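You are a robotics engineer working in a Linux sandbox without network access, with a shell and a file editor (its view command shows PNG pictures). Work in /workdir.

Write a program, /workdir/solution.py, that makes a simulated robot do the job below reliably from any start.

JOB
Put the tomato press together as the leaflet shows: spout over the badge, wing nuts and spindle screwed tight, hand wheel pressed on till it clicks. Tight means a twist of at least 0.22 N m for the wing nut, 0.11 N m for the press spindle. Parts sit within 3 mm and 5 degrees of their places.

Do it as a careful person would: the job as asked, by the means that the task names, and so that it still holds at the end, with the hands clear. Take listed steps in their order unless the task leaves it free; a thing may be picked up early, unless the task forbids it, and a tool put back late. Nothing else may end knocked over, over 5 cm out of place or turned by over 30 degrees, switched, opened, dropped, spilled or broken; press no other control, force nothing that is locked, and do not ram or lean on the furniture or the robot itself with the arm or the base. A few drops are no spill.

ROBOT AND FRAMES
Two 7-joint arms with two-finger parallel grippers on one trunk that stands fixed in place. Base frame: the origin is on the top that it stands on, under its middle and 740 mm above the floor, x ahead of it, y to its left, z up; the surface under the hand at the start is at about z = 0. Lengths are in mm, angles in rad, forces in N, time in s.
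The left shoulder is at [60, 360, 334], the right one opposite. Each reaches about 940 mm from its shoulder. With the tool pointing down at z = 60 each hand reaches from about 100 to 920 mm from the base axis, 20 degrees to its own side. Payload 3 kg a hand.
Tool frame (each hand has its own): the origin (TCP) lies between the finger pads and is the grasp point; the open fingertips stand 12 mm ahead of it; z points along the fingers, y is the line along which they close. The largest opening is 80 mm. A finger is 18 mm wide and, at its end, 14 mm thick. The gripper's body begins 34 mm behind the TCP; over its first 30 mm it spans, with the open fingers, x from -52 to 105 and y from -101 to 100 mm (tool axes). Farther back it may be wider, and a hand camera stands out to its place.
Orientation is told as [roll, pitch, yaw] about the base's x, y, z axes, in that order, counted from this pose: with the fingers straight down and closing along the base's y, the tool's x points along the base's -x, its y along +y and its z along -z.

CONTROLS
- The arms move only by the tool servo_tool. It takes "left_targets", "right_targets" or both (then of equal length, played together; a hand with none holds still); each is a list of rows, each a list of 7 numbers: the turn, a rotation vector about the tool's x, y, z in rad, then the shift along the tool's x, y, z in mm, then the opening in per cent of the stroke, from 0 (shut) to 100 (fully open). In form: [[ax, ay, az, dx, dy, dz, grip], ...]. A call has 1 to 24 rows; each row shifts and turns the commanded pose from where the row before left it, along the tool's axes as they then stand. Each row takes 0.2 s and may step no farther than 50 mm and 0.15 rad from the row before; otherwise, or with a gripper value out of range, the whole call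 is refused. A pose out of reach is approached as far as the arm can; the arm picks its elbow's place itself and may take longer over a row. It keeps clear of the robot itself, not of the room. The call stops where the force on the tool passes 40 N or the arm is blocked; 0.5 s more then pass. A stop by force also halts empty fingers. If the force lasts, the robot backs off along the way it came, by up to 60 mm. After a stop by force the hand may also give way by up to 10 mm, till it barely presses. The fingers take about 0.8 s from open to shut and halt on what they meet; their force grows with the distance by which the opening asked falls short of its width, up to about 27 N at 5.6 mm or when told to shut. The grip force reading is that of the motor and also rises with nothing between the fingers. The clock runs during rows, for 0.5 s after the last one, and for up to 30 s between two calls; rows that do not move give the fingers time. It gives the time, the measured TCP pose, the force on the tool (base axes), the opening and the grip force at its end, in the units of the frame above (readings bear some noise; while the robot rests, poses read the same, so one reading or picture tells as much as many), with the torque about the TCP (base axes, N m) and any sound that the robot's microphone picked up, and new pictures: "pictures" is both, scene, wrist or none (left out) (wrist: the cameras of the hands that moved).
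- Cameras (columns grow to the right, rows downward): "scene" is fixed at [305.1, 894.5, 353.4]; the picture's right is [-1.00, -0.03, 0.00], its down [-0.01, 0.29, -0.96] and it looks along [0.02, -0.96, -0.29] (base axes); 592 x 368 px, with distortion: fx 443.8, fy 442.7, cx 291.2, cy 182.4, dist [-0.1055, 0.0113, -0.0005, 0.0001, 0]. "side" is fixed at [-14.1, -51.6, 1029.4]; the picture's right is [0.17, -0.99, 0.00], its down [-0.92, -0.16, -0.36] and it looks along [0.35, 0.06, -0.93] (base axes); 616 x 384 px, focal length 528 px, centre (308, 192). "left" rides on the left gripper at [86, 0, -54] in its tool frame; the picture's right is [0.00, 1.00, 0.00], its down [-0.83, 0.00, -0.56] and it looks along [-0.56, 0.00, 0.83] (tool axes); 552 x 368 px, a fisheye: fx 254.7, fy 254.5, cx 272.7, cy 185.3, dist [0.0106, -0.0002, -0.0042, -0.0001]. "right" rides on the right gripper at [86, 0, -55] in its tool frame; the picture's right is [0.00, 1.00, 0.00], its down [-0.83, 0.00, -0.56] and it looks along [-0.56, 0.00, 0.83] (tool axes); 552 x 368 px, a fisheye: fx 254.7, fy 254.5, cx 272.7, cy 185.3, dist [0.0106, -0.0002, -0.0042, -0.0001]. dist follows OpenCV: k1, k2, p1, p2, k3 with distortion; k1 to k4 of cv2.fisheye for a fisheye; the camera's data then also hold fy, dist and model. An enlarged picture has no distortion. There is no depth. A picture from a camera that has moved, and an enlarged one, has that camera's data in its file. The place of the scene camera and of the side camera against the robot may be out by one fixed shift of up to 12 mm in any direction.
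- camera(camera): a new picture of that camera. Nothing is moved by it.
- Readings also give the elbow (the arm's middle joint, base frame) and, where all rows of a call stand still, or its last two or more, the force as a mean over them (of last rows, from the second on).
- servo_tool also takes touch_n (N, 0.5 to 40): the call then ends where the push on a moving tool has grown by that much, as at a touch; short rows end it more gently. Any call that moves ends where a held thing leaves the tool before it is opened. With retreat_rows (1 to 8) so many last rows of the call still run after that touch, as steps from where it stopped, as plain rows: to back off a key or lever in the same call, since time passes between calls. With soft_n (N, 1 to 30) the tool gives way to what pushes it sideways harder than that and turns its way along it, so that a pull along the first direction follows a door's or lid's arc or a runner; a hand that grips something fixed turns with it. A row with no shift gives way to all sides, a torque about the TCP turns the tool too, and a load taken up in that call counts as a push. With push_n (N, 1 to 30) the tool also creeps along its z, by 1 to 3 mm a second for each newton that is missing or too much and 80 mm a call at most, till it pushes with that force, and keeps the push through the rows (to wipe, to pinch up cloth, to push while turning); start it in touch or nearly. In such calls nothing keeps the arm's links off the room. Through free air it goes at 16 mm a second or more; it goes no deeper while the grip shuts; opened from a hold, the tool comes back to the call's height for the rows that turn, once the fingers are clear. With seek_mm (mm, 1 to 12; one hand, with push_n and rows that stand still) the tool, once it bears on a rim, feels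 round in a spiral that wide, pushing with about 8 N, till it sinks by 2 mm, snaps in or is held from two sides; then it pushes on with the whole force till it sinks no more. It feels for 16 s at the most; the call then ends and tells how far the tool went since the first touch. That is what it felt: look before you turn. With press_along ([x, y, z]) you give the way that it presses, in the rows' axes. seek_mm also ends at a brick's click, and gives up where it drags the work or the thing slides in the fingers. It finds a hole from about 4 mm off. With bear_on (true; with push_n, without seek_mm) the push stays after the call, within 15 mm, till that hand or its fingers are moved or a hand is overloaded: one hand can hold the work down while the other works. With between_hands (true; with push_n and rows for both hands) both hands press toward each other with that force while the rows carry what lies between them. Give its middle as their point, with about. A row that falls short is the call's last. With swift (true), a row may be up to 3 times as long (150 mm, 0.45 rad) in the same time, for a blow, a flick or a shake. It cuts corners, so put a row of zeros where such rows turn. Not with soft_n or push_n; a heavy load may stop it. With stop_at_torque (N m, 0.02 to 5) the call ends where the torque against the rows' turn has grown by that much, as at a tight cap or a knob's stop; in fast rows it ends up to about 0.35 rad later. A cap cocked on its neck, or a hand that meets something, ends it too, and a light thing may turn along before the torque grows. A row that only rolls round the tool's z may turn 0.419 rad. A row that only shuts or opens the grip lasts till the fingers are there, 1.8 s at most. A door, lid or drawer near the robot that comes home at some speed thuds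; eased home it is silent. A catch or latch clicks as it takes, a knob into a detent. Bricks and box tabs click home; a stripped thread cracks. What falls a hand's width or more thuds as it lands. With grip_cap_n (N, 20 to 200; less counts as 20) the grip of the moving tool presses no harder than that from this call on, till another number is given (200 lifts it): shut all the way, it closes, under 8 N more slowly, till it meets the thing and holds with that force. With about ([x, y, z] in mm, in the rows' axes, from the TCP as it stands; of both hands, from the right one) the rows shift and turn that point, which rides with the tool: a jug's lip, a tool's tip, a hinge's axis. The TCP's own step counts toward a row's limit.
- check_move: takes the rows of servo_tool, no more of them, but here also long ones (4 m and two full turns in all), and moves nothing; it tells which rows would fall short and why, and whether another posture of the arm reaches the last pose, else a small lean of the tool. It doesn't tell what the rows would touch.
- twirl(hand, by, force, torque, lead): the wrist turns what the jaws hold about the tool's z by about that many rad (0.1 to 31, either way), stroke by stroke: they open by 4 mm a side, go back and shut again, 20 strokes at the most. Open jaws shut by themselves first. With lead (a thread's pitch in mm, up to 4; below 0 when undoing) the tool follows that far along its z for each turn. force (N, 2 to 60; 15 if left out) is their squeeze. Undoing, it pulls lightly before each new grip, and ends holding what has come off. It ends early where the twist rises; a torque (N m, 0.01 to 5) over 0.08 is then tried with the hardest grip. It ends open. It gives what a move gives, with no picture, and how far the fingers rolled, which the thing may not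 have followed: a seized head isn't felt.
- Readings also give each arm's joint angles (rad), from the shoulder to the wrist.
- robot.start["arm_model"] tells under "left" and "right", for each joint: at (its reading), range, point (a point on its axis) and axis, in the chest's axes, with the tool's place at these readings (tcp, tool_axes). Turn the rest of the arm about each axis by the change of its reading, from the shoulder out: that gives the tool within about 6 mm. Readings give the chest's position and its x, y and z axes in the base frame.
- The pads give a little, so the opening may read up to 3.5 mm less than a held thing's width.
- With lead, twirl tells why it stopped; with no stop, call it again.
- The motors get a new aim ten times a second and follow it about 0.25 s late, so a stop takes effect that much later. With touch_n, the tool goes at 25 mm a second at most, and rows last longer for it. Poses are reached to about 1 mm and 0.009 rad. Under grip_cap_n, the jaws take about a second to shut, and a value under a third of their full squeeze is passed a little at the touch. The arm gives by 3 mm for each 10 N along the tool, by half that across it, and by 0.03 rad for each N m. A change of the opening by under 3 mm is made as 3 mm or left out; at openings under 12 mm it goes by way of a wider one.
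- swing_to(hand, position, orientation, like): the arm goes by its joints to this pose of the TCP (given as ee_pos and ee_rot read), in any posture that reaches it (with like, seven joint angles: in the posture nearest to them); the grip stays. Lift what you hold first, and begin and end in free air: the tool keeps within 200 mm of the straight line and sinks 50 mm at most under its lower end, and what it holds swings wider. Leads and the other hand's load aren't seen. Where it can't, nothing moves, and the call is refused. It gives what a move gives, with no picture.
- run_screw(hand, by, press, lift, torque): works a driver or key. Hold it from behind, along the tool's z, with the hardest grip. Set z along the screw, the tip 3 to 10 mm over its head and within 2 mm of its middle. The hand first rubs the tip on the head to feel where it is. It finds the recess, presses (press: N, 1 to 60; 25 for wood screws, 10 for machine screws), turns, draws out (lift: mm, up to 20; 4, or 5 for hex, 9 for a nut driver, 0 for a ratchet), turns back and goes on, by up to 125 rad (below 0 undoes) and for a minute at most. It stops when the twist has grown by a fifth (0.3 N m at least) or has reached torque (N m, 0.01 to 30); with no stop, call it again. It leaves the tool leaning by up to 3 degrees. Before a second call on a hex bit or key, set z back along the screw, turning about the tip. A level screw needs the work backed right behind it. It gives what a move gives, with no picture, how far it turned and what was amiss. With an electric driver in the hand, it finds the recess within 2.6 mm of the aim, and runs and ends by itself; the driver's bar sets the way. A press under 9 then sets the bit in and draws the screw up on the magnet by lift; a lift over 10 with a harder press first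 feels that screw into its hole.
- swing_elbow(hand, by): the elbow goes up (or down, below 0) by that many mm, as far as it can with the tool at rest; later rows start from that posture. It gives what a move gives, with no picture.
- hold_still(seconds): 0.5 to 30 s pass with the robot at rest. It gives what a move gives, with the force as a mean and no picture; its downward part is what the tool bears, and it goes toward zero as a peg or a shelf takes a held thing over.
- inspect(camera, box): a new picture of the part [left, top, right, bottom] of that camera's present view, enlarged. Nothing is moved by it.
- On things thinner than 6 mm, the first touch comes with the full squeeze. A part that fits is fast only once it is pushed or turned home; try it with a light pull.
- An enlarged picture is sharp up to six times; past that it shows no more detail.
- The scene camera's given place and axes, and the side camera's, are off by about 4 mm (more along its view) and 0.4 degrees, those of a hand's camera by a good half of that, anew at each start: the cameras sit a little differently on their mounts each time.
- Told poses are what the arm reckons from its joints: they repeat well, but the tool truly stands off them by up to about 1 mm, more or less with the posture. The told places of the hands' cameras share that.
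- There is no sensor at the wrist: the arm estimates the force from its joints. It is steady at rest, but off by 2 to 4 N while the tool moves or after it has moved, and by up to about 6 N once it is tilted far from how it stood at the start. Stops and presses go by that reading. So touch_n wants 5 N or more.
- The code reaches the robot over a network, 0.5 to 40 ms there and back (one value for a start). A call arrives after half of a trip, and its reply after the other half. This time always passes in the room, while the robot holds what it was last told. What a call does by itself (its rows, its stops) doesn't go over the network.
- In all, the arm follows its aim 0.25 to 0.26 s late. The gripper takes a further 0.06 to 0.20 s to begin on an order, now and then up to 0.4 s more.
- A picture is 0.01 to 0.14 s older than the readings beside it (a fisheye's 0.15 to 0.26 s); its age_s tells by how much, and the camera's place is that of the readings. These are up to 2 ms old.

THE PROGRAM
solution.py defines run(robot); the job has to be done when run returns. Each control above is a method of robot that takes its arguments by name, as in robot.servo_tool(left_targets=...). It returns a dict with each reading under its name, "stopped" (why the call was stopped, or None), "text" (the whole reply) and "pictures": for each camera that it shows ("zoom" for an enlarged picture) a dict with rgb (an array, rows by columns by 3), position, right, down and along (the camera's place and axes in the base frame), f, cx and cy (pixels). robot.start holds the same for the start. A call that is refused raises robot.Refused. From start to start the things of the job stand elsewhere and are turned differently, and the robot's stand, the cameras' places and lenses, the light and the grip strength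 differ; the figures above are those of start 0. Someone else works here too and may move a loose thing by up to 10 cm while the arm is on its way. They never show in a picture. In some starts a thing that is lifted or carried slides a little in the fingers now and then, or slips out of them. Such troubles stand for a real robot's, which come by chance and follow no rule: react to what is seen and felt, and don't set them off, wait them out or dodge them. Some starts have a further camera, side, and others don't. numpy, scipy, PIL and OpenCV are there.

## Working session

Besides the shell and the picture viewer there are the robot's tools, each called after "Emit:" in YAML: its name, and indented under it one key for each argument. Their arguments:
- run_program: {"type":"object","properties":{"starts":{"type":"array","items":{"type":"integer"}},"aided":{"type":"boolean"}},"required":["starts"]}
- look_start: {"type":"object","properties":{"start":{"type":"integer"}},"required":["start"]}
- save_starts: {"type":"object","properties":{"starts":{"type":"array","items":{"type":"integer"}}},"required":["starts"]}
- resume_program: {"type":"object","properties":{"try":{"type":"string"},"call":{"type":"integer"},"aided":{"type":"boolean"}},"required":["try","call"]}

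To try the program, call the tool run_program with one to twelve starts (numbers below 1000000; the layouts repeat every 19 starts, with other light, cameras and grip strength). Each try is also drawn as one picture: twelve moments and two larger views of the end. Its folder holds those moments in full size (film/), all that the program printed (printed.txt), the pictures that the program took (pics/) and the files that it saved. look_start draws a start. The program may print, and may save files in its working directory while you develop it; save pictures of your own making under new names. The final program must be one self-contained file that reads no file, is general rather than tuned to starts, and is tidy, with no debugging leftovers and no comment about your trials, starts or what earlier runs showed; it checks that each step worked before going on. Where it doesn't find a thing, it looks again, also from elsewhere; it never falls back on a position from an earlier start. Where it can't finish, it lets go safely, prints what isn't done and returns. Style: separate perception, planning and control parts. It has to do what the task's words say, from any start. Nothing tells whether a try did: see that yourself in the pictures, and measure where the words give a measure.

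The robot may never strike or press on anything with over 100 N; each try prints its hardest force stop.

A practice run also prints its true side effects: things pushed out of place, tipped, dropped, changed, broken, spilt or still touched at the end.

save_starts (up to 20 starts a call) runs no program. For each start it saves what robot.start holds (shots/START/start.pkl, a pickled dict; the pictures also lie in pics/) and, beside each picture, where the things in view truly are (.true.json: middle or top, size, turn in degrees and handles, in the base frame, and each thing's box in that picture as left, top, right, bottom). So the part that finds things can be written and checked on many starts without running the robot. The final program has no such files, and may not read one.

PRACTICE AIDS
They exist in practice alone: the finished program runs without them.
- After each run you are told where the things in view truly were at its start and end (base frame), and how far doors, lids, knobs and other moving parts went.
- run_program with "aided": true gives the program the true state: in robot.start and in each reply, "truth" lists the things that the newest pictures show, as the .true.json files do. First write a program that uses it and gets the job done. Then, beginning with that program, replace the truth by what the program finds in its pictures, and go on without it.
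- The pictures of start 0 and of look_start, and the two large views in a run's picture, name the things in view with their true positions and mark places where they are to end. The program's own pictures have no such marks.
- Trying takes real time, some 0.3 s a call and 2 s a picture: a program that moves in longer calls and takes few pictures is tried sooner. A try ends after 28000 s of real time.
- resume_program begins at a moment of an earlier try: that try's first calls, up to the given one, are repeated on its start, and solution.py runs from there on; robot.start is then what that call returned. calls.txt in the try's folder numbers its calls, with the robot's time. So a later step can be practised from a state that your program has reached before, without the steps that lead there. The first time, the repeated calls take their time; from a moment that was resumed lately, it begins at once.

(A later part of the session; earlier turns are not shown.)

```bash
cd /workdir && cat src/e_planning.py
```

```text
# ======================================================================================
# Planning: free space, postures and paths
# ======================================================================================

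TRUNK = Shape(cylinder(60, 0, 80), box(-40, 90, -26, 26, 0, 125))
MAST, MAST_RADIUS = (-45.0, 0.0), 30.0
SHELF_DEPTH, SHELF_UNDERSIDE = 260.0, 725.0
SHOULDER, PEDESTAL_RADIUS = (60.0, 360.0), 76.0

# Postures in which an arm waits: the usual one, and another for when the press stands close to its shoulder.
PARKINGS = {"left": np.array([[-0.6, -0.75, 0, 2.35, 0, 1.54, 0], [-1.9, -0.35, 0, 2.35, 0, 2.0, 0]]),
            "right": np.array([[0.0, -0.75, 0, 2.35, 0, 1.54, 0], [-0.4, -0.75, 0, 2.35, 0, 1.54, 0]])}


def parking_for(arm, scene):
    """The waiting posture that leaves the other hand room to turn above the press's columns."""
    options = PARKINGS[arm.side]
    if not scene.built:
        return options[0]
    above = apply(scene.built[0].pose, [(x, 0, z) for x in COLUMNS for z in (250, 330, 400)])
    room = nearest(arm.balls(arm.frames(options))[0], above)
    return options[np.argmax(np.minimum(room, 190.0))]


class HeightMap:
    """The height of everything that stands on the table, seen from above."""

    CORNER, SIZE, CELL = np.array([-150.0, -750.0]), np.array([960.0, 1620.0]), 1.5
    BLOCK = 8

    def __init__(self, bodies):
        self.heights = np.zeros((self.SIZE / self.CELL).astype(int), np.float32)
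        for points in [TRUNK.surface(4.0)] + [b.surface(4.0 if b.shape.reach > 200 else 1.4) for b in bodies]:
            np.maximum.at(self.heights, self.cells(points, self.CELL, self.heights), points[:, 2])
        self._grown = {}

    def raised(self, height, nearest_x):
        """The map as if things of this height stood everywhere beyond the given x."""
        result, first = copy.copy(self), int((nearest_x - self.CORNER[0]) / self.CELL)
        result.heights, result._grown = self.heights.copy(), {}
        result.heights[first:] = np.maximum(self.heights[first:], height)
        return result

    def cells(self, points, size, grid):
        index = ((points[..., :2] - self.CORNER) / size).astype(np.int32)
        return np.clip(index[..., 0], 0, grid.shape[0] - 1), np.clip(index[..., 1], 0, grid.shape[1] - 1)

    def height(self, points, margin):
        """The greatest height within the margin around each point."""
        if margin not in self._grown:
            width = 2 * int(round(margin / self.CELL)) + 1
            disc = cv2.getStructuringElement(cv2.MORPH_ELLIPSE, (width, width))
            self._grown[margin] = cv2.dilate(self.heights, disc)
        return self._grown[margin][self.cells(points, self.CELL, self.heights)]

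    def ball_height(self, centres, radius):
        """The lowest height that a ball's centre may have at each place."""
        size = self.CELL * self.BLOCK
        if ("ball", radius) not in self._grown:
            rows, columns = self.heights.shape
            coarse = self.heights.reshape(rows // self.BLOCK, self.BLOCK, -1, self.BLOCK).max((1, 3))
            n = int(radius / size) + 1
            padded, grown = np.pad(coarse, n), np.zeros_like(coarse)
            for i, j in itertools.product(range(-n, n + 1), repeat=2):
                gap = max(0.0, math.hypot(i, j) - 0.7) * size
                if gap < radius:
                    window = padded[n + i:n + i + len(coarse), n + j:n + j + coarse.shape[1]]
                    grown = np.maximum(grown, window + math.sqrt(radius ** 2 - gap ** 2))
            self._grown["ball", radius] = grown
        grown = self._grown["ball", radius]
        return grown[self.cells(centres, size, grown)]


def transform_all(poses, points):
    return points.astype(np.float32) @ poses[:, :3, :3].transpose(0, 2, 1).astype(np.float32) \
        + poses[:, None, :3, 3].astype(np.float32)


def nearest(first, second):
    """For each of n sets of points, the least distance to another set (or to its own n-th set)."""
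    second = second[None] if second.ndim == 2 else second
    return np.sqrt(((first[:, :, None] - second[:, None]) ** 2).sum(-1).min((1, 2)))


def finger_points(gap, step):
    return np.concatenate([apply(frame, FINGER.surface(step)) for frame in finger_frames(gap)])


class FreeSpace:
    """What one arm may do while the other arm and all things stand still."""

    def __init__(self, heights, walls, arm, other_arm, other_joints):
        self.heights, self.arm = heights, arm
        self.front_wall, self.side_wall = walls
        self.pedestals = np.array([arm.shoulder[:2], other_arm.shoulder[:2]])
        balls, hand = other_arm.balls(other_arm.frames(other_joints))
        self.other = np.concatenate([balls[0], hand[0]])

    def _above(self, points, margin, rise):
        return (points[..., 2] > self.heights.height(points, margin) + rise).all(1)

    def _from_walls(self, points):
        return np.minimum(self.front_wall - points[..., 0], points[..., 1] - self.side_wall).min(1)

    def _from_shelf(self, points):
        return np.hypot(np.maximum(0, self.front_wall - SHELF_DEPTH - points[..., 0]),
                        np.maximum(0, SHELF_UNDERSIDE - points[..., 2])).min(1)

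    @staticmethod
    def _from_mast(points):
        return np.linalg.norm(points[..., :2] - MAST, axis=-1).min(1) - MAST_RADIUS

    def fingers_free(self, poses, gap, margin):
        return self._above(transform_all(poses, finger_points(gap, 3.0)), margin, 0.7)

    def body_free(self, poses, margin):
        """Whether the hand, apart from its fingers, fits at each pose."""
        free = np.ones(len(poses), bool)
        for step in (40.0, 18.0, 7.0):
            body = transform_all(poses[free], HAND.surface(step))
            free[free] = self._above(body, margin + 4.0, margin + 1.0) & (self._from_walls(body) > 30)
        return free

    def hand_free(self, poses, gap, margin):
        """Whether the hand fits at each pose; the fingers may come nearer to things than its body."""
        poses = np.asarray(poses)
        free = self.fingers_free(poses, gap, margin)
        free[free] = self.body_free(poses[free], margin)
        return free

    def _room(self, frames):
        """The least room, beyond a basic allowance, between this arm and walls, shelf and robot."""
        balls, hand = self.arm.balls(frames)
        big, small = self.arm.BALL_RADIUS, self.arm.HAND_BALL_RADIUS
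        room = [self._from_walls(balls[:, 2:]) - big - 12, self._from_walls(hand) - small - 12,
                self._from_shelf(balls) - big, self._from_shelf(hand) - small - 25,
                SHELF_UNDERSIDE - hand[..., 2].max(1) - small,
                self._from_mast(balls) - big, self._from_mast(hand) - small - 12,
                nearest(balls[:, 2:], self.other) - 2 * big - 34, nearest(hand, self.other) - big - small - 34,
                (nearest(balls[:, -6:], balls[:, :3]) - 2 * big - 12) / 2.5, nearest(hand, balls[:, :10]) - big - small - 5]
        corners = transform_all(frames[:, 7], self.arm.HAND_CORNERS)
        for points, radius, top in ((balls[:, 9:], big - 10, 400), (hand, small - 10, 400), (corners, 24, 126)):
            off_axis = np.linalg.norm(points[:, :, None, :2] - self.pedestals, axis=-1).min(-1)
            room.append(np.maximum(off_axis - PEDESTAL_RADIUS, points[..., 2] - top).min(1) - radius)
        return np.min(room, axis=0)

    def _arm_above(self, frames, margin):
        outer = self.arm.balls(frames)[0][:, 2:-1]
        return (outer[..., 2] > self.heights.ball_height(outer, self.arm.BALL_RADIUS + margin)).all(1)

    def arm_free(self, joints, margin=12.0, room=None):
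        joints = np.atleast_2d(joints)
        frames = self.arm.frames(joints)
        return self._arm_above(frames, margin) & (self._room(frames) > (margin if room is None else room))

    def hovers(self, tools, points, margin=12.0):
        """Whether the given points of hand and load are well above all things at each tool pose."""
        return self._above(transform_all(np.asarray(tools), points), margin + 10, margin + 6)

    def travel_free(self, joints, points, margin=12.0, room=None):
        joints = np.atleast_2d(joints)
        free = self.arm_free(joints, margin, room)
        free[free] = self.hovers(self.arm.frames(joints[free])[:, 7], points, margin)
        return free

    def strain(self, joints):
        """A measure of how awkward postures are."""
        frames = self.arm.frames(joints)
        axes = frames[:, :7, :3, 2]
        jacobian = np.concatenate([np.cross(axes, frames[:, 7:, :3, 3] - frames[:, :7, :3, 3]) / 400, axes], 2)
        agility = np.linalg.svd(jacobian, compute_uv=False)[:, -1]
        near_limit = np.maximum(0, 0.4 - np.minimum(joints - self.arm.limits[:, 0], self.arm.limits[:, 1] - joints))
        return (12 * (near_limit ** 2).sum(1) + 12 * np.maximum(0, 0.22 - agility)
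                + np.maximum(0, 600 - frames[:, 3, 2, 3]) / 150
                + np.maximum(0, 25 - self._room(frames)) / 15
                + 0.25 * (joints[:, [0, 2]] ** 2).sum(1) + 0.08 * joints[:, 4] ** 2)

    def best_postures(self, poses, near=None, wrist_room=False):
        """For each pose the best free posture and its cost; the cost is infinite where there is none."""
        best, cost = np.zeros((len(poses), 7)), np.full(len(poses), np.inf)
        if len(poses):
            index, joints = self.arm.postures(poses)
            keep = (np.abs(joints[:, [0, 2, 4]]) < 2.2).all(1)
            keep[keep] = self.arm_free(joints[keep], 8.0, 5.0) & self.arm.welcome(joints[keep])
            index, joints = index[keep], joints[keep]
            costs = self.strain(joints)
            if wrist_room:
                costs += 3.0 * np.abs(joints[:, 6] - self.arm.stroke_start)
            if near is not None:
                costs += 0.15 * np.linalg.norm(joints - near, axis=1)
            order = np.argsort(-costs)
            best[index[order]], cost[index[order]] = joints[order], costs[order]
        return best, cost

    def lookout(self, eye, aim, near, points):
        """A posture in which the hand's camera looks from about this place at the aim, or None."""
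        poses, misses = [], []
        for offset in ((0, 0, 0), (0, 0, 40), (30, 0, 0), (-30, 0, 0), (0, 30, 0), (0, -30, 0)):
            camera = shift(*np.add(eye, offset))
            along = unit(aim - camera[:3, 3])
            for sign in (1, -1):
                right = unit(np.cross(np.cross(along, (0, sign, 0)), along))
                camera[:3, :3] = np.c_[right, np.cross(along, right), along]
                poses.append(camera @ rot_x(-0.19) @ inverse(CAMERA_MOUNT))
                misses.append(np.linalg.norm(offset) / 40)
        joints, costs = self.best_postures(poses, near)
        order = [k for k in np.argsort(costs + misses) if costs[k] < np.inf]
        return next((joints[k] for k in order if self.travel_free(joints[k], points)[0]), None)

    def glide(self, joints, goal):
        """The posture after a straight move of the tool, or None if the arm is not free all the way."""
        start = self.arm.tool(joints)
        length = np.linalg.norm(goal[:3, 3] - start[:3, 3]) + 150 * np.linalg.norm(rotation_vector(inverse(start) @ goal))
        passed, slack = [joints], min(0.02, self.arm.slack(joints) - 0.03)
        for share in spaced(0.0, 1.0, 30 / max(length, 1.0))[1:]:
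            passed.append(self.arm.follow(passed[-1], blend(start, goal, share)))
            if passed[-1] is None or np.abs(passed[-1] - passed[-2]).max() > 0.5 or self.arm.slack(passed[-1]) < slack:
                return None
        room = min(3.0, self._room(self.arm.frames(joints))[0] - 1)
        return passed[-1] if self.arm_free(np.array(passed[1:]), 4.0, room).all() else None

    def way_free(self, joints, way, points):
        """Whether the tool may move straight from pose to pose, near to where it hovers."""
        for start, end in zip(way, way[1:]):
            if not self.hovers([blend(start, end, share) for share in np.linspace(0, 1, 9)[1:]], points, 2.0).all():
                return False
            joints = self.glide(joints, end)
            if joints is None:
                return False
        return True

    def rise_clear(self, joints, points, least):
        """The posture straight above this one from which the arm may travel, or None."""
        tool = self.arm.tool(joints)
        for lift in least + np.arange(0, 260, 20):
            raised = moved(tool, lift * UP)
            if self.hovers([raised], points, 13.0)[0]:
                hover = self.glide(joints, raised)
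                if hover is None or self.travel_free(hover, points, room=-math.inf)[0]:
                    return hover
        return None

    def above(self, joints, points):
        """This posture if the arm may travel from it, else one straight above it, else None."""
        return joints if self.travel_free(joints, points, 9.0, -math.inf)[0] else self.rise_clear(joints, points, 10)

    def _margin_at(self, joints, points):
        """The margin to things that a way from or to these postures can keep, or None."""
        return next((m for m in (7.0, 2.0, -3.0) if self.travel_free(joints, points, m, -math.inf).all()), None)

    def _line_free(self, start, end, points):
        steps = int(np.abs((end - start) * [1, 1, 1, 1, 0.6, 0.6, 0.3]).sum() / 0.04) + 2
        line = np.linspace(start, end, steps + 1)[1:-1]
        room = min(9.0, self._room(self.arm.frames([start, end])).min() - 1)
        margin = self._margin_at([start, end], points)
        if margin is None or self.arm.welcome([start, end]).all() and not self.arm.welcome(line).all():
            return False
        return all(self.travel_free(part, points, margin, room).all() for part in (line[::5], line))

    def path(self, start, goal, points):
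        """Joint waypoints from start to goal (two random trees, then cut short), or None."""
        if self._margin_at([start, goal], points) is None:
            return None
        if self._line_free(start, goal, points):
            return [goal]
        random, trees = self.arm.random, [[[start]], [[goal]]]
        for attempt in range(1500):
            branches = trees[attempt % 2]
            anchor = branches[random.integers(len(branches))][-1] if attempt % 3 == 2 else \
                start + random.uniform() * (goal - start)
            target = anchor + random.normal(0, random.uniform(0.15, min(0.3 + attempt / 100, 1.2)), 7)
            if not (self.arm.slack(target) > 0.05 and self.travel_free(target, points)[0] and self.arm.welcome(target)[0]):
                continue
            reached = []
            for tree in trees:
                for branch in sorted(tree, key=lambda b: np.linalg.norm(b[-1] - target) + 0.3 * len(b))[:2]:
                    if self._line_free(branch[-1], target, points):
                        reached.append(branch + [target])
                        tree.append(reached[-1])
                        break
            if len(reached) == 2:
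                return self._shorten(reached[0] + reached[1][-2::-1], points, random)[1:]
        return None

    def _shorten(self, path, points, random):
        for _ in range(25):
            k = int(random.integers(1, len(path) - 1))
            if self._line_free(path[k - 1], path[k + 1], points):
                path = path[:k] + path[k + 1:]
                if len(path) == 2:
                    break
                continue
            share = random.uniform(0.2, 0.8)
            between = path[k - 1] + share * (path[k + 1] - path[k - 1])
            nearer = path[k] + random.uniform(0.1, 0.5, 7) * (between - path[k])
            if self.travel_free(nearer, points, 9.0)[0] and self._line_free(path[k - 1], nearer, points) \
                    and self._line_free(nearer, path[k + 1], points):
                path[k] = nearer
        return path
```

```bash
cd /workdir && cat src/e_zgrasps.py
```

```text
# ======================================================================================
# Planning II: grips, and the moves that bring a part to its place
# ======================================================================================

PAD_MIDDLE = 3.4
SHUT_IN = 50.0    # nearer than this to the crossbar's outline, a hand hardly gets down to the table


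class Grasp(NamedTuple):
    pose: np.ndarray     # of the tool, in the part's frame
    width: float
    cost: float = 0.0

    @property
    def straight(self):
        """Whether the hand is in line with the part."""
        return self.pose[2, 2] < -0.997 and np.linalg.norm(self.pose[:2, 3]) < 4.0


def pinches(point, width, leans, spins=(0.0,), depths=(PAD_MIDDLE, 6.0, 8.0), cost=0.0):
    """Grips across a point of a part. The depth is how far ahead of the TCP that point lies."""
    return [Grasp(shift(*point) @ rot_z(spin) @ rot_y(lean) @ TOOL_DOWN @ shift(z=-depth), width,
                  cost + 0.6 * abs(lean) + 0.25 * (depth - depths[0]))
            for lean in np.radians(leans) for spin in spins for depth in depths]


SLIGHT_LEANS = (0, -15, 15, -30, 30, 45)
ALL_LEANS = (0, *[sign * lean for lean in (15, 30, 40, 50, 62, 75, 90, 110, 130) for sign in (1, -1)])
QUARTER = math.pi / 2
GRASPS = {
    "basin": pinches((0, 0, 9), 10, (0, -15, 15), np.radians(range(30, 151, 20)), (8.5,))
    + pinches((0, 0, 9), 10, (0,), np.radians(range(-180, 1, 30)), (8.5,), cost=2.5),
    "disc": pinches((0, 0, 18), 23.6, SLIGHT_LEANS),
    "drum": pinches((0, 46.3, 57), 3.2, (0, -15, 15, 30), (0.0, math.pi), (PAD_MIDDLE,)),
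    "plate": pinches((0, 0, 46), 23.6, SLIGHT_LEANS + (-45, 60, -60, 75, 90), depths=(PAD_MIDDLE,)),
    "button": pinches((0, 0, 8), 24, ALL_LEANS, depths=(6.0, 8.0)),
    "sleeve": pinches((0, 0, 104), 20, (0,), depths=(PAD_MIDDLE,))
    + pinches((0, 0, 97), 20, ALL_LEANS[1:15], depths=(PAD_MIDDLE, 6.0), cost=0.5),
    "crossbar": pinches((0, 0, 9), 32, SLIGHT_LEANS[:5], depths=(5.0, 7.0))
    + pinches((28, 0, 9), 32, SLIGHT_LEANS[:5], (0.0, math.pi), (5.0, 7.0), cost=2.0)
    + pinches((0, 0, 21), 27.8, (0,), (QUARTER,), (9.9,), cost=4.0),
    "washer": pinches((0, 0, 1.5), 22, (0, -15, 15), depths=(8.0, 9.5, 11.3)),
    "nut": pinches((0, 0, 15), 41.5, ALL_LEANS + (150, -150, 180), (QUARTER,), (PAD_MIDDLE, 6.0, 8.0, 9.2))
    + [Grasp(shift(z=7) @ rot_x(QUARTER) @ g.pose, 14.5, g.cost)
       for g in pinches((0, 0, 0), 14.5, (0,), (0.0, math.pi), (6.0,), cost=3.0)],
    "spindle": pinches((0, 0, 46), 23.6, ALL_LEANS)
    + pinches((0, 0, 22), 12.5, (-90, 90), depths=(PAD_MIDDLE,), cost=3.0),
    "wheel": pinches((0, 0, 20), 56, SLIGHT_LEANS + (-45,), depths=(PAD_MIDDLE, 6.0)),
}
# With the fingers on both sides of its hub, a wing nut is turned by its wings as with a spanner.
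WING_FORK = pinches((0, 0, 12.6), 18.5, (0,), depths=(PAD_MIDDLE,))
FORK_LAG = 0.65    # how far the wings then trail behind the hand


def pad_contacts(points, spots):
    """Where the pads meet a part's points (tool axes) if the TCP is at each of the spots (x, z):
    the y of both pads, how far inside its pad the worse contact lies, and how skew the two contacts are."""
    x, z = points[:, 0] - spots[:, :1], points[:, 2] - spots[:, 1:]
    inside = np.minimum(8.8 - np.abs(x), np.minimum(11.2 - z, z + 5.3))
    swept, recess = (np.abs(x) < 10.5) & (z < 13), np.maximum(0, -0.5 * (z + 6))
    ends, margins, spans = [], [], []
    for side in (-1, 1):
        reach = np.where(swept, side * points[:, 1] - recess, -1e3)
        touching = reach > reach.max(1, keepdims=True) - 0.3
        ends.append(side * reach.max(1))
        margins.append(np.where(touching & swept, inside, -9).max(1))
        spans.append([[np.where(touching, sign * v, -1e3).max(1) for v in (x, z)] for sign in (-1, 1)])
    apart = np.maximum(0, -np.minimum(np.add(spans[0][0], spans[1][1]), np.add(spans[0][1], spans[1][0])))
    return *ends, np.minimum(*margins), np.hypot(*apart) / np.maximum(ends[1] - ends[0], 1.0)


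def closing_frames(body, swerves):
    """Frames whose y axes are the lines worth closing along: the part's own axes, and those made level."""
    frames = []
    for (x, y, z), swerve in itertools.product(body.pose[:3, :3].T, swerves):
        if abs(z) < 0.6:
            across = shift(*body.middle[:2]) @ rot_z(math.atan2(y, x) - QUARTER + swerve)
            frames += [across @ rot_x(roll) for roll in spaced(0.0, math.asin(z), 0.12)[:3] if roll == 0 or abs(roll) > 0.04]
    return frames


def improvised_grasps(body, space, swerves, pitches):
    """Grips on a part as it happens to lie, for which the hand has room."""
    reach, grasps = body.shape.reach, []
    points = body.surface(1.2 if reach < 30 else 2.5).astype(np.float32)
    tips = finger_points(0.02, 3.0)
    tips = tips[tips[:, 2] > FINGER_TIP - 1]
    for ground, pitch in itertools.product(closing_frames(body, swerves), np.radians(pitches)):
        frame, across = ground @ rot_y(pitch) @ TOOL_DOWN, min(reach / 2, 40.0)
        levels = apply(inverse(ground), points)[:, 2]
        levels = spaced(max(levels.min() + 9, levels.max() - 22), max(levels.max() + 6, levels.min() + 18), 0.7)
        spots = apply(inverse(frame) @ ground, [(u + 5 * math.sin(pitch), 0, level)
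                                                for u in np.linspace(-across, across, 11) for level in levels])
        local = apply(inverse(frame), points).astype(np.float32)
        first, second, margin, skew = pad_contacts(local, spots[:, ::2].astype(np.float32))
        spots[:, 1], widths = (first + second) / 2, second - first
        off_middle = np.linalg.norm((apply(frame, spots + (0, 0, PAD_MIDDLE)) - body.middle)[:, :2], axis=1)
        costs = 1.0 + 0.6 * abs(pitch) + 0.9 * np.maximum(0, 4.5 - margin) + 6 * skew + 0.06 * off_middle
        valid = np.flatnonzero((margin > 1.0) & (skew < 0.3) & (widths > 2.5) & (widths < FULL_GAP - 8))
        for play in (-0.5, 3.5):
            spread = np.sign(tips[:, 1:2]) * (0, 1, 0) * (widths[valid, None, None] / 2 + play)
            ends = apply(frame, spots[valid, None] + tips + spread)
            valid = valid[(ends[..., 2] > space.heights.height(ends, 1.5) + 0.8).all(1)]
        valid = valid[np.argsort(costs[valid])]
        for spin in (0, math.pi):
            tools = np.tile(frame @ rot_z(spin), (len(valid), 1, 1))
            tools[:, :3, 3] = apply(frame, spots[valid])
            fitting = ((spots[valid[k]], k) for k in np.flatnonzero(space.body_free(tools, 1.5)))
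            grasps += [Grasp(inverse(body.pose) @ tools[k], widths[valid[k]], costs[valid[k]])
                       for _, k in itertools.islice(spread_out(fitting, 3.0), 2)]
    return grasps


class Place(NamedTuple):
    """Somewhere for a part to be: all the poses that will do."""

    poses: list
    entry: float = 0.0
    drop: float = 0.0
    support: Body = None
    straight: bool = False     # whether the hand must be in line with the part
    cost: float = 0.0
    foot: np.ndarray = None    # where the part comes to stand, if it is set down leaning

    def at_rest(self, pose):
        return pose if self.foot is None else placed(upright(pose), self.foot)


class Hold(NamedTuple):
    """A hand on a part."""

    part: np.ndarray
    grasp: Grasp
    opening: float
    rise: float
    cost: float
    joints: np.ndarray = None
    hover: np.ndarray = None

    @property
    def tool(self):
        return moved(self.part @ self.grasp.pose, self.rise * UP)


class Move(NamedTuple):
    side: str
    pick: Hold
    put: Hold
    place: Place

    @property
    def cost(self):
        return self.pick.cost + self.put.cost + self.pick.grasp.cost + self.place.cost


def hand_points(gap, load=None, grasp=None):
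    """Points on the hand, and on a shape that it holds, in the tool's frame."""
    points = [HAND.surface(12.0), finger_points(gap, 8.0)]
    if load is not None:
        points.append(apply(inverse(grasp), load.surface(9.0)))
    return np.concatenate(points)


def clears_part(shape, hold):
    """Whether the open hand can come straight down to its hold without touching the part."""
    points = np.concatenate([finger_points(hold.opening, 3.0), PALM])
    lifted = apply(hold.grasp.pose, points) + np.array([-1.2, 2, 5, 9, 14, 22, 34])[:, None, None] * hold.part[2, :3]
    return not shape.contains(lifted, -1.5).any()


class MovePlanner:
    """Finds the first of the moves that take one part to its goal."""

    def __init__(self, body, spaces, grasps=None):
        self.body, self.spaces, self.grasps = body, spaces, grasps or GRASPS[body.kind]
        self.start = self._place_at(body.pose)
        self._fitting, self._reached = {}, {}

    def improvise(self, pose, thorough=False):
        """Also consider the grips that suit the part only as it lies at this pose."""
        if thorough or tilt_of(pose) > 0.05:
            options = ((0.0, -0.14, 0.14, -0.27, 0.27), range(-55, 56, 5)) if thorough else ((0.0,), range(-45, 46, 15))
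            known = np.array([grasp.pose for grasp in self.grasps])
            self.grasps = self.grasps + [
                grasp for grasp in improvised_grasps(Body(self.body.kind, pose), self.spaces["left"], *options)
                if np.abs((known - grasp.pose) * (20, 20, 20, 1)).max((1, 2)).min() > 0.5]

    def start_in_hand(self, side, grasp):
        """Plan from the part being held already."""
        self.start, self.grasps = Place([]), self.grasps + [grasp]
        hold, key = Hold(self.body.pose, grasp, grasp.width, 0.0, 0.0), (id(self.start), len(self.grasps) - 1)
        self._fitting[key] = self.start, [hold]
        self._reached.update({(s, *key): hold if s == side else None for s in SIDES})

    def _fitting_holds(self, place, index):
        """The holds with one grasp for which the hand has room."""
        key = id(place), index
        if key not in self._fitting:
            grasp, space, holds = self.grasps[index], self.spaces["left"], {}
            tools = np.reshape(place.poses, (-1, 4, 4)) @ grasp.pose
            for rise, play in itertools.product(sorted({0.0, place.drop / 2, place.drop}), (6.0, 3.5)):
                opening = min(max(grasp.width + 2 * play, 13.0), FULL_GAP)
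                todo = np.array([k for k, tool in enumerate(tools) if k not in holds and tool[2, 2] < 0.2], int)
                poses = shift(z=rise) @ tools[todo]
                fits = space.hand_free(poses, opening, 1.5)
                fits[fits] = space.fingers_free(poses[fits], grasp.width - 1, 0.0)
                roomy = space.hand_free(poses[fits], opening, 4.5)
                for k, easy in zip(todo[fits], roomy):
                    cost = 0.2 * rise + 0.2 * (6 - play) + (0.0 if easy else 1.0) + 0.5 * (1 + tools[k, 2, 2])
                    cost += 4.0 * abs(tools[k, 2, 1])
                    holds[k] = Hold(place.poses[k], grasp, opening, rise, cost)
            self._fitting[key] = place, sorted(holds.values(), key=lambda hold: hold.cost)
        return self._fitting[key][1]

    def _best_hold(self, side, place, index):
        key = side, id(place), index
        if key not in self._reached:
            space, holds = self.spaces[side], self._fitting_holds(place, index)
            joints, strain = space.best_postures([hold.tool for hold in holds], wrist_room=place.straight)
            ranked = [hold._replace(joints=q, cost=hold.cost + s) for hold, q, s in zip(holds, joints, strain) if s < np.inf]
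            ranked.sort(key=lambda hold: hold.cost)
            checked = (self._with_hover(space, hold, place) for hold in ranked[:8])
            self._reached[key] = next((hold for hold in checked if hold), None)
        return self._reached[key]

    def _with_hover(self, space, hold, place):
        for opening in (hold.opening, hold.opening + 10):
            hold = hold._replace(opening=min(opening, FULL_GAP))
            if clears_part(self.body.shape, hold) and space.hand_free([hold.tool], hold.opening, 1.5)[0]:
                points = hand_points(hold.opening, self.body.shape, hold.grasp.pose)
                hover = space.rise_clear(hold.joints, points, max(place.entry + 20, 45))
                return None if hover is None else hold._replace(hover=hover)
        return None

    def carry(self, start, end):
        """The cheapest single move between two places, or None."""
        bounds = []
        for index, grasp in enumerate(self.grasps):
            if (grasp.straight or not end.straight) and self._fitting_holds(start, index) \
                    and self._fitting_holds(end, index):
                least = sum(self._fitting_holds(place, index)[0].cost for place in (start, end))
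                bounds.append((least + grasp.cost + end.cost, index))
        best = None
        for bound, index in sorted(bounds):
            if best and best.cost < bound + 1.5:
                break
            for side in self.spaces:
                pick = self._best_hold(side, start, index)
                put = pick and self._best_hold(side, end, index)
                if put and (not best or Move(side, pick, put, end).cost < best.cost):
                    best = Move(side, pick, put, end)
        return best

    def _place_at(self, pose):
        return Place(look_alikes(self.body.kind, pose))

    def _by_way_of(self, start, stands, goal):
        best = None
        for stand in stands:
            if best and best.cost < stand.cost + 6:
                break
            move = self.carry(start, stand)
            if move and (not best or move.cost < best.cost) and self.carry(self._place_at(stand.at_rest(move.put.part)), goal):
                best = move
        return best

    def first_move(self, goal, stands, spots):
        """Straight to the goal; else to a stand where the part is gripped anew; else to an open spot."""
        move = self.carry(self.start, goal) or self._by_way_of(self.start, stands(), goal)
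        if move:
            return move
        for spot in spots():
            move = self.carry(self.start, spot)
            if move:
                self.improvise(move.put.part)
                there = self._place_at(move.put.part)
                if self.carry(there, goal) or self._by_way_of(there, stands(), goal):
                    return move
        return None

    def any_move(self, places):
        return next(filter(None, (self.carry(self.start, place) for place in places)), None)

    def hold_from_above(self):
        """The side, and its hold, with which to turn or press the part where it is; or None."""
        place = Place(look_alikes(self.body.kind, self.body.upright_pose), straight=True)
        index = next(k for k, grasp in enumerate(self.grasps) if grasp.straight)
        holds = [(side, self._best_hold(side, place, index)) for side in self.spaces]
        return min((found for found in holds if found[1]), key=lambda found: found[1].cost, default=None)


def plan_move(body, goal, scene, spaces, holder=None):
    """The next move that takes a part toward its goal or, without a goal, to an open spot; or None.
    holder: the side and the grasp, if it is held already."""
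    planner, heights = MovePlanner(body, spaces), spaces["left"].heights
    stands = functools.lru_cache(None)(lambda: stands_for(body, scene, heights))
    spots = functools.lru_cache(None)(lambda: spots_for(body, scene, heights))

    def search():
        return planner.first_move(goal, stands, spots) if goal else planner.any_move(spots())

    if holder:
        planner.start_in_hand(*holder)
        return search() or planner.any_move(spots())
    planner.improvise(body.pose)
    move = search() if body.moves < 4 else None
    if move or not body.examined and goal:
        return move
    planner.improvise(body.pose, thorough=True)
    return search()


def all_yaws(pose):
    return [shift(*pose[:3, 3]) @ rot_z(a) @ placed(pose, (0, 0, 0)) for a in circle_of(24)]


def seat_of(fit, scene):
    return upright(scene.part(fit.mate).pose) @ shift(*fit.seat)


def goal_of(fit, scene):
    """Where a part is to be brought; screwing or pressing it home comes after that."""
    pose = moved(seat_of(fit, scene), fit.stand_off * UP)
    support = scene.part(fit.guide or fit.mate)
    if fit.guide:
        pose = placed(pose, [*support.pose[:2, 3], pose[2, 3]])
    poses = look_alikes(fit.kind, pose) if fit.kind in ("basin", "crossbar") else all_yaws(shift(*pose[:3, 3]))
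    return Place(poses, fit.entry - fit.stand_off, fit.drop, support, straight=fit.stand_off > 0)


def height_over_seat(body, fit, scene):
    """How far a part is above its seat, if it is in line with it and turned the right way; else infinity.
    A part that fits closely cannot be out of line once it has gone down."""
    offset = inverse(seat_of(fit, scene)) @ body.upright_pose
    height = offset[2, 3]
    aside, tilt = min(1.5 + 0.4 * body.moves, 3.0) if fit.loose else 6.0, 0.075
    if fit.stand_off:
        aside, tilt = (3.5, 0.15) if height > fit.stand_off - 2 else (9.0, 0.25)
    turned = fit.kind == "basin" and abs(yaw_of(offset)) > 0.07
    if turned or np.linalg.norm(offset[:2, 3]) > aside or tilt_of(body.pose) > tilt or height < -3.0:
        return math.inf
    return height


def ground_points(scene, near):
    """Points on the boards and on the table, clear of the press: the nearest first, but those by the robot late."""
    across = [board.pose[1, 3] for board in scene.boards] or [0.0]
    points = grid_over([(170, min(across) - 90), (530, max(across) + 90)], 45.0)
    points = points[~scene.built[0].covers(points, -SHUT_IN - 15)]
    cramped = sum(np.maximum(0, 270 - np.linalg.norm(np.abs(points[:, :2]) - by, axis=1)) for by in (SHOULDER, MAST))
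    points = points[np.argsort(np.linalg.norm(points - near, axis=1) + 3 * cramped)]
    return points + scene.ground(points + BOARD_TOP * UP)[:, None] * UP


def has_room(shape, pose, scene, heights, margin):
    """Whether a part at this pose has level, empty ground under and around it."""
    points = apply(pose, shape.surface(9.0))
    level = points[:, 2].min()
    return heights.height(points, margin).max() < level + 2 and \
        scene.ground(points * (1, 1, 0) + BOARD_TOP * UP, 8.0).min() > level - 3


def spread_out(places, apart):
    """Those of the (point, anything) pairs that are not close to an earlier one."""
    kept = []
    for point, value in places:
        if all(np.linalg.norm(point - other) > apart for other in kept):
            kept.append(point)
            yield point, value


def stands_for(body, scene, heights):
    """Where a part may be stood upright, to be gripped anew from above. A nut also rights itself from a lean."""
    if body.kind in ("spindle", "sleeve"):
        tubes = [board for board in scene.boards if (body.kind, board.kind) == ("spindle", "peg board")]
        return [Place(all_yaws(shift(*apply(board.pose @ TUBE, (0, 0, 10)))), 32.0, 6.0, board) for board in tubes]
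    options = ((point, [pose for pose in all_yaws(shift(*point)) if has_room(body.shape, pose, scene, heights, 14.0)])
               for point in ground_points(scene, body.middle))
    stands = []
    for point, poses in spread_out((option for option in options if option[1]), 80.0):
        groups = [[pose] for pose in poses[::2]] if body.kind == "basin" else [poses]
        for group, lean in itertools.product(groups, (0.0, 0.22, 0.44) if body.kind == "nut" else (0.0,)):
            edge = shift(y=body.shape.high[1])
            tips = [rot_z(roll) @ inverse(edge) @ rot_x(lean) @ edge @ rot_z(-roll)
                    for roll in ((0.0, -NUT_ROLL, NUT_ROLL) if lean else (0.0,))]
            cost = 3.0 + np.linalg.norm(point - body.middle) / 300 + lean
            stands.append(Place([pose @ tip for pose in group for tip in tips], cost=cost, foot=point))
    return stands


def spots_for(body, scene, heights):
    """Where a part may be laid down with room around it: as it lies now, or on its side if it may be stood up from there."""
    rolls = (-NUT_ROLL, NUT_ROLL) if body.kind == "nut" else (0,) if body.kind == "button" and body.pose[2, 2] < -0.5 else ()
    lies = [rot_x(QUARTER) @ rot_z(roll) for roll in rolls] + [body.pose]

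    def poses_at(point):
        for lie, yaw in itertools.product(lies, circle_of(4)):
            pose = rot_z(yaw - yaw_of(lie @ rot_y(-QUARTER))) @ lie
            pose = moved(pose, point - apply(pose, body.shape.middle))
            pose = moved(pose, (point[2] - apply(pose, body.shape.surface(3.0))[:, 2].min()) * UP)
            if has_room(body.shape, pose, scene, heights, 27.0):
                yield pose

    options = ((point, list(poses_at(point))) for point in ground_points(scene, (360, 0.7 * body.middle[1], 0)))
    spread = spread_out((option for option in options if option[1]), 80.0)
    return [Place([pose], drop=6.0) for _, poses in itertools.islice(spread, 7) for pose in poses]
```

```bash
cd /workdir && cat src/f_control.py
```

```text
# ======================================================================================
# Control I: one arm's motions, grip and camera
# ======================================================================================

TOUCH, BUMP = 7.0, 15.0    # forces (N) that end a careful move, and a move through what should be air


class Trouble(Exception):
    """A step that did not go as planned."""


class NoWay(Trouble):
    """An arm did not get somewhere, but has touched nothing."""


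class Arm:
    """Drives one arm and keeps track of its state and of what it holds."""

    ROW_SHIFT, ROW_TURN, ROW_ROLL, ROWS = 40.0, 0.14, 0.4, 24
    FIELD = np.array([[-180.0, -170.0], [180.0, 165.0]])    # the useful part of the fisheye picture

    def __init__(self, robot, side):
        self.robot, self.side = robot, side
        self.model = Kinematics(side, robot.start)
        self.load = None
        self.read(robot.start)
        self.take(None, np.eye(4))
        self.opening = self.gap
        self.lens = robot.start["pictures"][side]
        self.told_mount = placed(CAMERA_MOUNT, apply(inverse(self.pose), self.lens["position"]))
        self.mount_error, self.wood = np.eye(4), np.zeros(2)

    def read(self, reply):
        def value(name):
            return np.array(reply[f"{self.side}_{name}"], float)

        self.reply = reply
        self.pose = pose_from_reading(value("ee_pos"), value("ee_rot"))
        self.joints, self.gap = value("joint angles"), float(value("finger_gap"))
        self.force, self.torque = value("ft_force"), value("torque")
        if self.load and self.gap < self.load_width / 4:
            lost, self.load = self.load, None
            raise Trouble(f"the {lost.kind} slipped out of the fingers")

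    def points(self):
        return hand_points(self.gap, self.load and self.load.shape, inverse(self.grip))

    def blockers(self, tool):
        held = [(self.load.shape, tool @ self.grip)] if self.load else []
        return [(FINGER, tool @ frame) for frame in finger_frames(self.gap)] + held

    def rows(self, rows, **options):
        """Play rows of (turn, shift) in the tool's axes. Returns why they were stopped, or None."""
        grip = float(np.clip(self.opening / FULL_GAP * 100, 0, 100))
        for first in range(0, len(rows), self.ROWS):
            targets = [[*map(float, row), grip] for row in rows[first:first + self.ROWS]]
            self.read(self.robot.servo_tool(**{self.side + "_targets": targets}, pictures="none", **options))
            if self.reply["stopped"]:
                return self.reply["stopped"]
        return None

    def move(self, *way, step=ROW_SHIFT, **options):
        """Straight moves of the tool from pose to pose. Returns why they were stopped, or None."""
        rows = []
        for start, goal in zip((self.pose, *way), way):
            change = inverse(start) @ goal
            spin = rotation_vector(change)
            count = int(max(np.linalg.norm(change[:3, 3]) / step, np.linalg.norm(spin) / self.ROW_TURN)) + 1
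            rows += [[*spin / count, *turn(-spin * k / count)[:3, :3] @ change[:3, 3] / count] for k in range(count)]
        return self.rows(rows, **options)

    def go(self, *way, **options):
        """The same through free air, where nothing should stop the tool."""
        stop = self.move(*way, **options)
        if stop:
            raise Trouble(f"the {self.side} hand was stopped on its way")
        if distance_between(self.pose, way[-1]) > 8:
            self.model.shun(self.joints)
            raise NoWay(f"the {self.side} hand does not reach where it was sent")

    def settle(self, goal, point=(0.0, 0.0, 0.0), tolerance=0.35, lean=0.012):
        """Go to a pose, and correct until the given point of the tool is where that pose has it."""
        self.go(goal, step=25.0)
        for _ in range(5):
            miss, leaning = apply(goal, point) - apply(self.pose, point), angle_between(self.pose, goal) > lean
            if np.linalg.norm(miss[:2]) < tolerance and abs(miss[2]) < 1.0 and not leaning:
                break
            self.go(goal if leaning else moved(self.pose, 0.7 * miss))
        note("settle", _, miss, angle_between(self.pose, goal))

    def lower(self, distance, step, **options):
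        """Straight down, or up, in rows of at most one step. Returns why that was stopped, or None."""
        count = int(abs(distance) / step) + 1
        return self.rows([[0, 0, 0, *(-distance / count * self.pose[2, :3])]] * count, **options)

    def feel_down(self, height, step, force=TOUCH):
        """Down to a height, going on after a touch as long as the tool gets deeper. Returns whether it got there."""
        for attempt in range(4):
            before = self.pose[2, 3]
            if before < height + 0.5 or not self.lower(before - height, 1.0 if attempt else step, touch_n=force):
                return True
            note("touch", self.pose[2, 3] - height, self.force)
            if before - self.pose[2, 3] < 1.5 or self.pose[2, 3] < height + 4 and step <= 1.0:
                break
        return False

    def seek(self):
        """The held part bears on a rim: feel around until it sinks."""
        self.rows([[0.0] * 6] * 3, push_n=TOUCH, seek_mm=3.0, press_along=(-self.pose[2, :3]).tolist())
        note("seek", self.pose[:3, 3], self.force, self.reply["text"].split("\n")[0][:200], self.reply["stopped"])

    def hop(self, joints):
        """Go to a nearby posture. Returns False if the robot refuses."""
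        pose = self.model.tool(joints)
        try:
            self.read(self.robot.swing_to(hand=self.side, position=pose[:3, 3].tolist(),
                                          orientation=angles_of(pose).tolist(), like=joints.tolist()))
        except self.robot.Refused:
            note("refused", self.side, self.joints, joints)
            return False
        if np.abs((self.joints - joints)[[1, 3, 5]]).max() > 0.05: note("swing off", self.side, joints, self.joints - joints, self.pose[:3, 3] - pose[:3, 3])    # DEV
        if self.reply["stopped"]:
            raise Trouble(f"the {self.side} arm was stopped: {self.reply['stopped']}")
        return True

    def swing(self, joints):
        """Go to a posture along the straight line in joint space, in short hops.
        Returns the posture to which the robot refused to go, or None."""
        hops = int((np.abs(joints - self.joints) / [0.7, 0.7, 0.9, 0.7, 1.2, 1.2, 2.9]).max()) + 1
        waypoints, refusals = list(np.linspace(self.joints, joints, hops + 1)[1:]), 0
        while waypoints:
            if self.hop(waypoints[0]):
                waypoints.pop(0)
            elif refusals < 4 and np.abs(waypoints[0] - self.joints).max() > 0.4:
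                refusals += 1
                waypoints.insert(0, (self.joints + waypoints[0]) / 2)
            else:
                return waypoints[0]
        return None

    def set_opening(self, opening, **options):
        self.opening = opening
        self.rows([[0.0] * 6], **options)

    def shut_gently(self, width):
        """Close the fingers on something of about this width, without knocking it."""
        steps = [*spaced(self.gap, max(width - 4, 0.0), 3.5)[1:], 0.0] if width > 12 else [0.0]
        self.opening = 0.0
        targets = [[0.0] * 6 + [float(gap / FULL_GAP * 100)] for gap in steps]
        self.read(self.robot.servo_tool(**{self.side + "_targets": targets}, pictures="none"))

    def twirl(self, angle, thread):
        """Spin what is between the fingers down its thread. Returns how far they rolled, and why they stopped."""
        self.load = None
        self.read(self.robot.twirl(hand=self.side, by=angle, force=15, lead=thread.pitch, torque=thread.snug))
        self.opening = self.gap
        note("twirl", self.pose[:3, 3], self.gap, {k: v for k, v in self.reply.items() if k in ("fingers rolled", "strokes", "stopped")})
        return self.reply["fingers rolled"], self.reply["stopped"]

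    def twist(self):
        """The torque with which things resist a roll of the tool."""
        return -self.torque @ self.pose[:3, 2]

    def take(self, body, grip):
        """Note that the fingers hold this body, at this pose in the tool's frame."""
        self.load, self.load_width, self.last_down = body, self.gap, -self.pose[2, :3]
        self.grip = self.first_grip = grip

    def rest(self, seconds=0.5):
        self.read(self.robot.hold_still(seconds=seconds))

    def offsets_of(self, tool, points):
        """Where points show in the hand camera's fisheye picture, from its centre."""
        local = apply(inverse(tool @ self.told_mount), points)
        angles = np.arctan2(np.hypot(local[..., 0], local[..., 1]), local[..., 2])
        return self.lens["f"] * angles[..., None] * unit(local[..., :2])

    def share_seen(self, tool, points, others):
        """The share of the points that the camera would show with the hand at this pose."""
        offsets, eye = self.offsets_of(tool, points), (tool @ self.told_mount)[:3, 3]
        seen = ((offsets > self.FIELD[0] + 10) & (offsets < self.FIELD[1] - 10)).all(1)
        for blocker in self.blockers(tool) + others:
            seen[seen] = ~hidden_by(*blocker, points[seen], eye)
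        return seen.mean()

    def photo(self, points, margin):
        """An enlarged picture of the points and a margin around them. The arm should be at rest."""
        points = (np.reshape(points, (-1, 1, 3)) + margin * np.r_[np.eye(3), -np.eye(3)]).reshape(-1, 3)
        offsets = np.clip(self.offsets_of(self.pose, points), *self.FIELD)
        half = np.minimum(max(np.ptp(offsets, axis=0).max() / 2, 46), np.ptp(self.FIELD, axis=0) / 2)
        middle = np.clip((offsets.min(0) + offsets.max(0)) / 2, self.FIELD[0] + half, self.FIELD[1] - half)
        return self.zoom(middle - half, middle + half)

    def zoom(self, low, high):
        """An enlarged picture of a part of the fisheye's, given by its corners' offsets from the centre."""
        frame = [int(v) for v in np.r_[low, high] + [self.lens["cx"], self.lens["cy"]] * 2]
        picture = self.robot.inspect(camera=self.side, box=frame)["pictures"]["zoom"]
        view = View(np.asarray(picture["rgb"]), camera_pose(picture) @ self.mount_error, picture["f"],
                    (picture["cx"] - 0.5, picture["cy"] - 0.5), self.blockers(self.pose))
        view.wood = self.wood
        return view

    def calibrate(self):
        """Find how the camera really sits on the hand, from pictures of the finger pads."""
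        self.mount_error, shots = np.eye(4), []
        for gap in (24.0, 76.0):
            self.set_opening(gap)
            self.rest()
            for side in (-1, 1):
                view = self.photo(apply(self.pose, (0, side * (gap / 2 + 5), 2)), 21.0)
                view.pose = self.told_mount
                shots.append((view, pad_edges(self.gap, side)))
        error, support = true_mount(shots)
        note("mount", self.side, error[:3, 3], support)
        if support > 0.6:
            self.mount_error = error
        return support > 0.6
```

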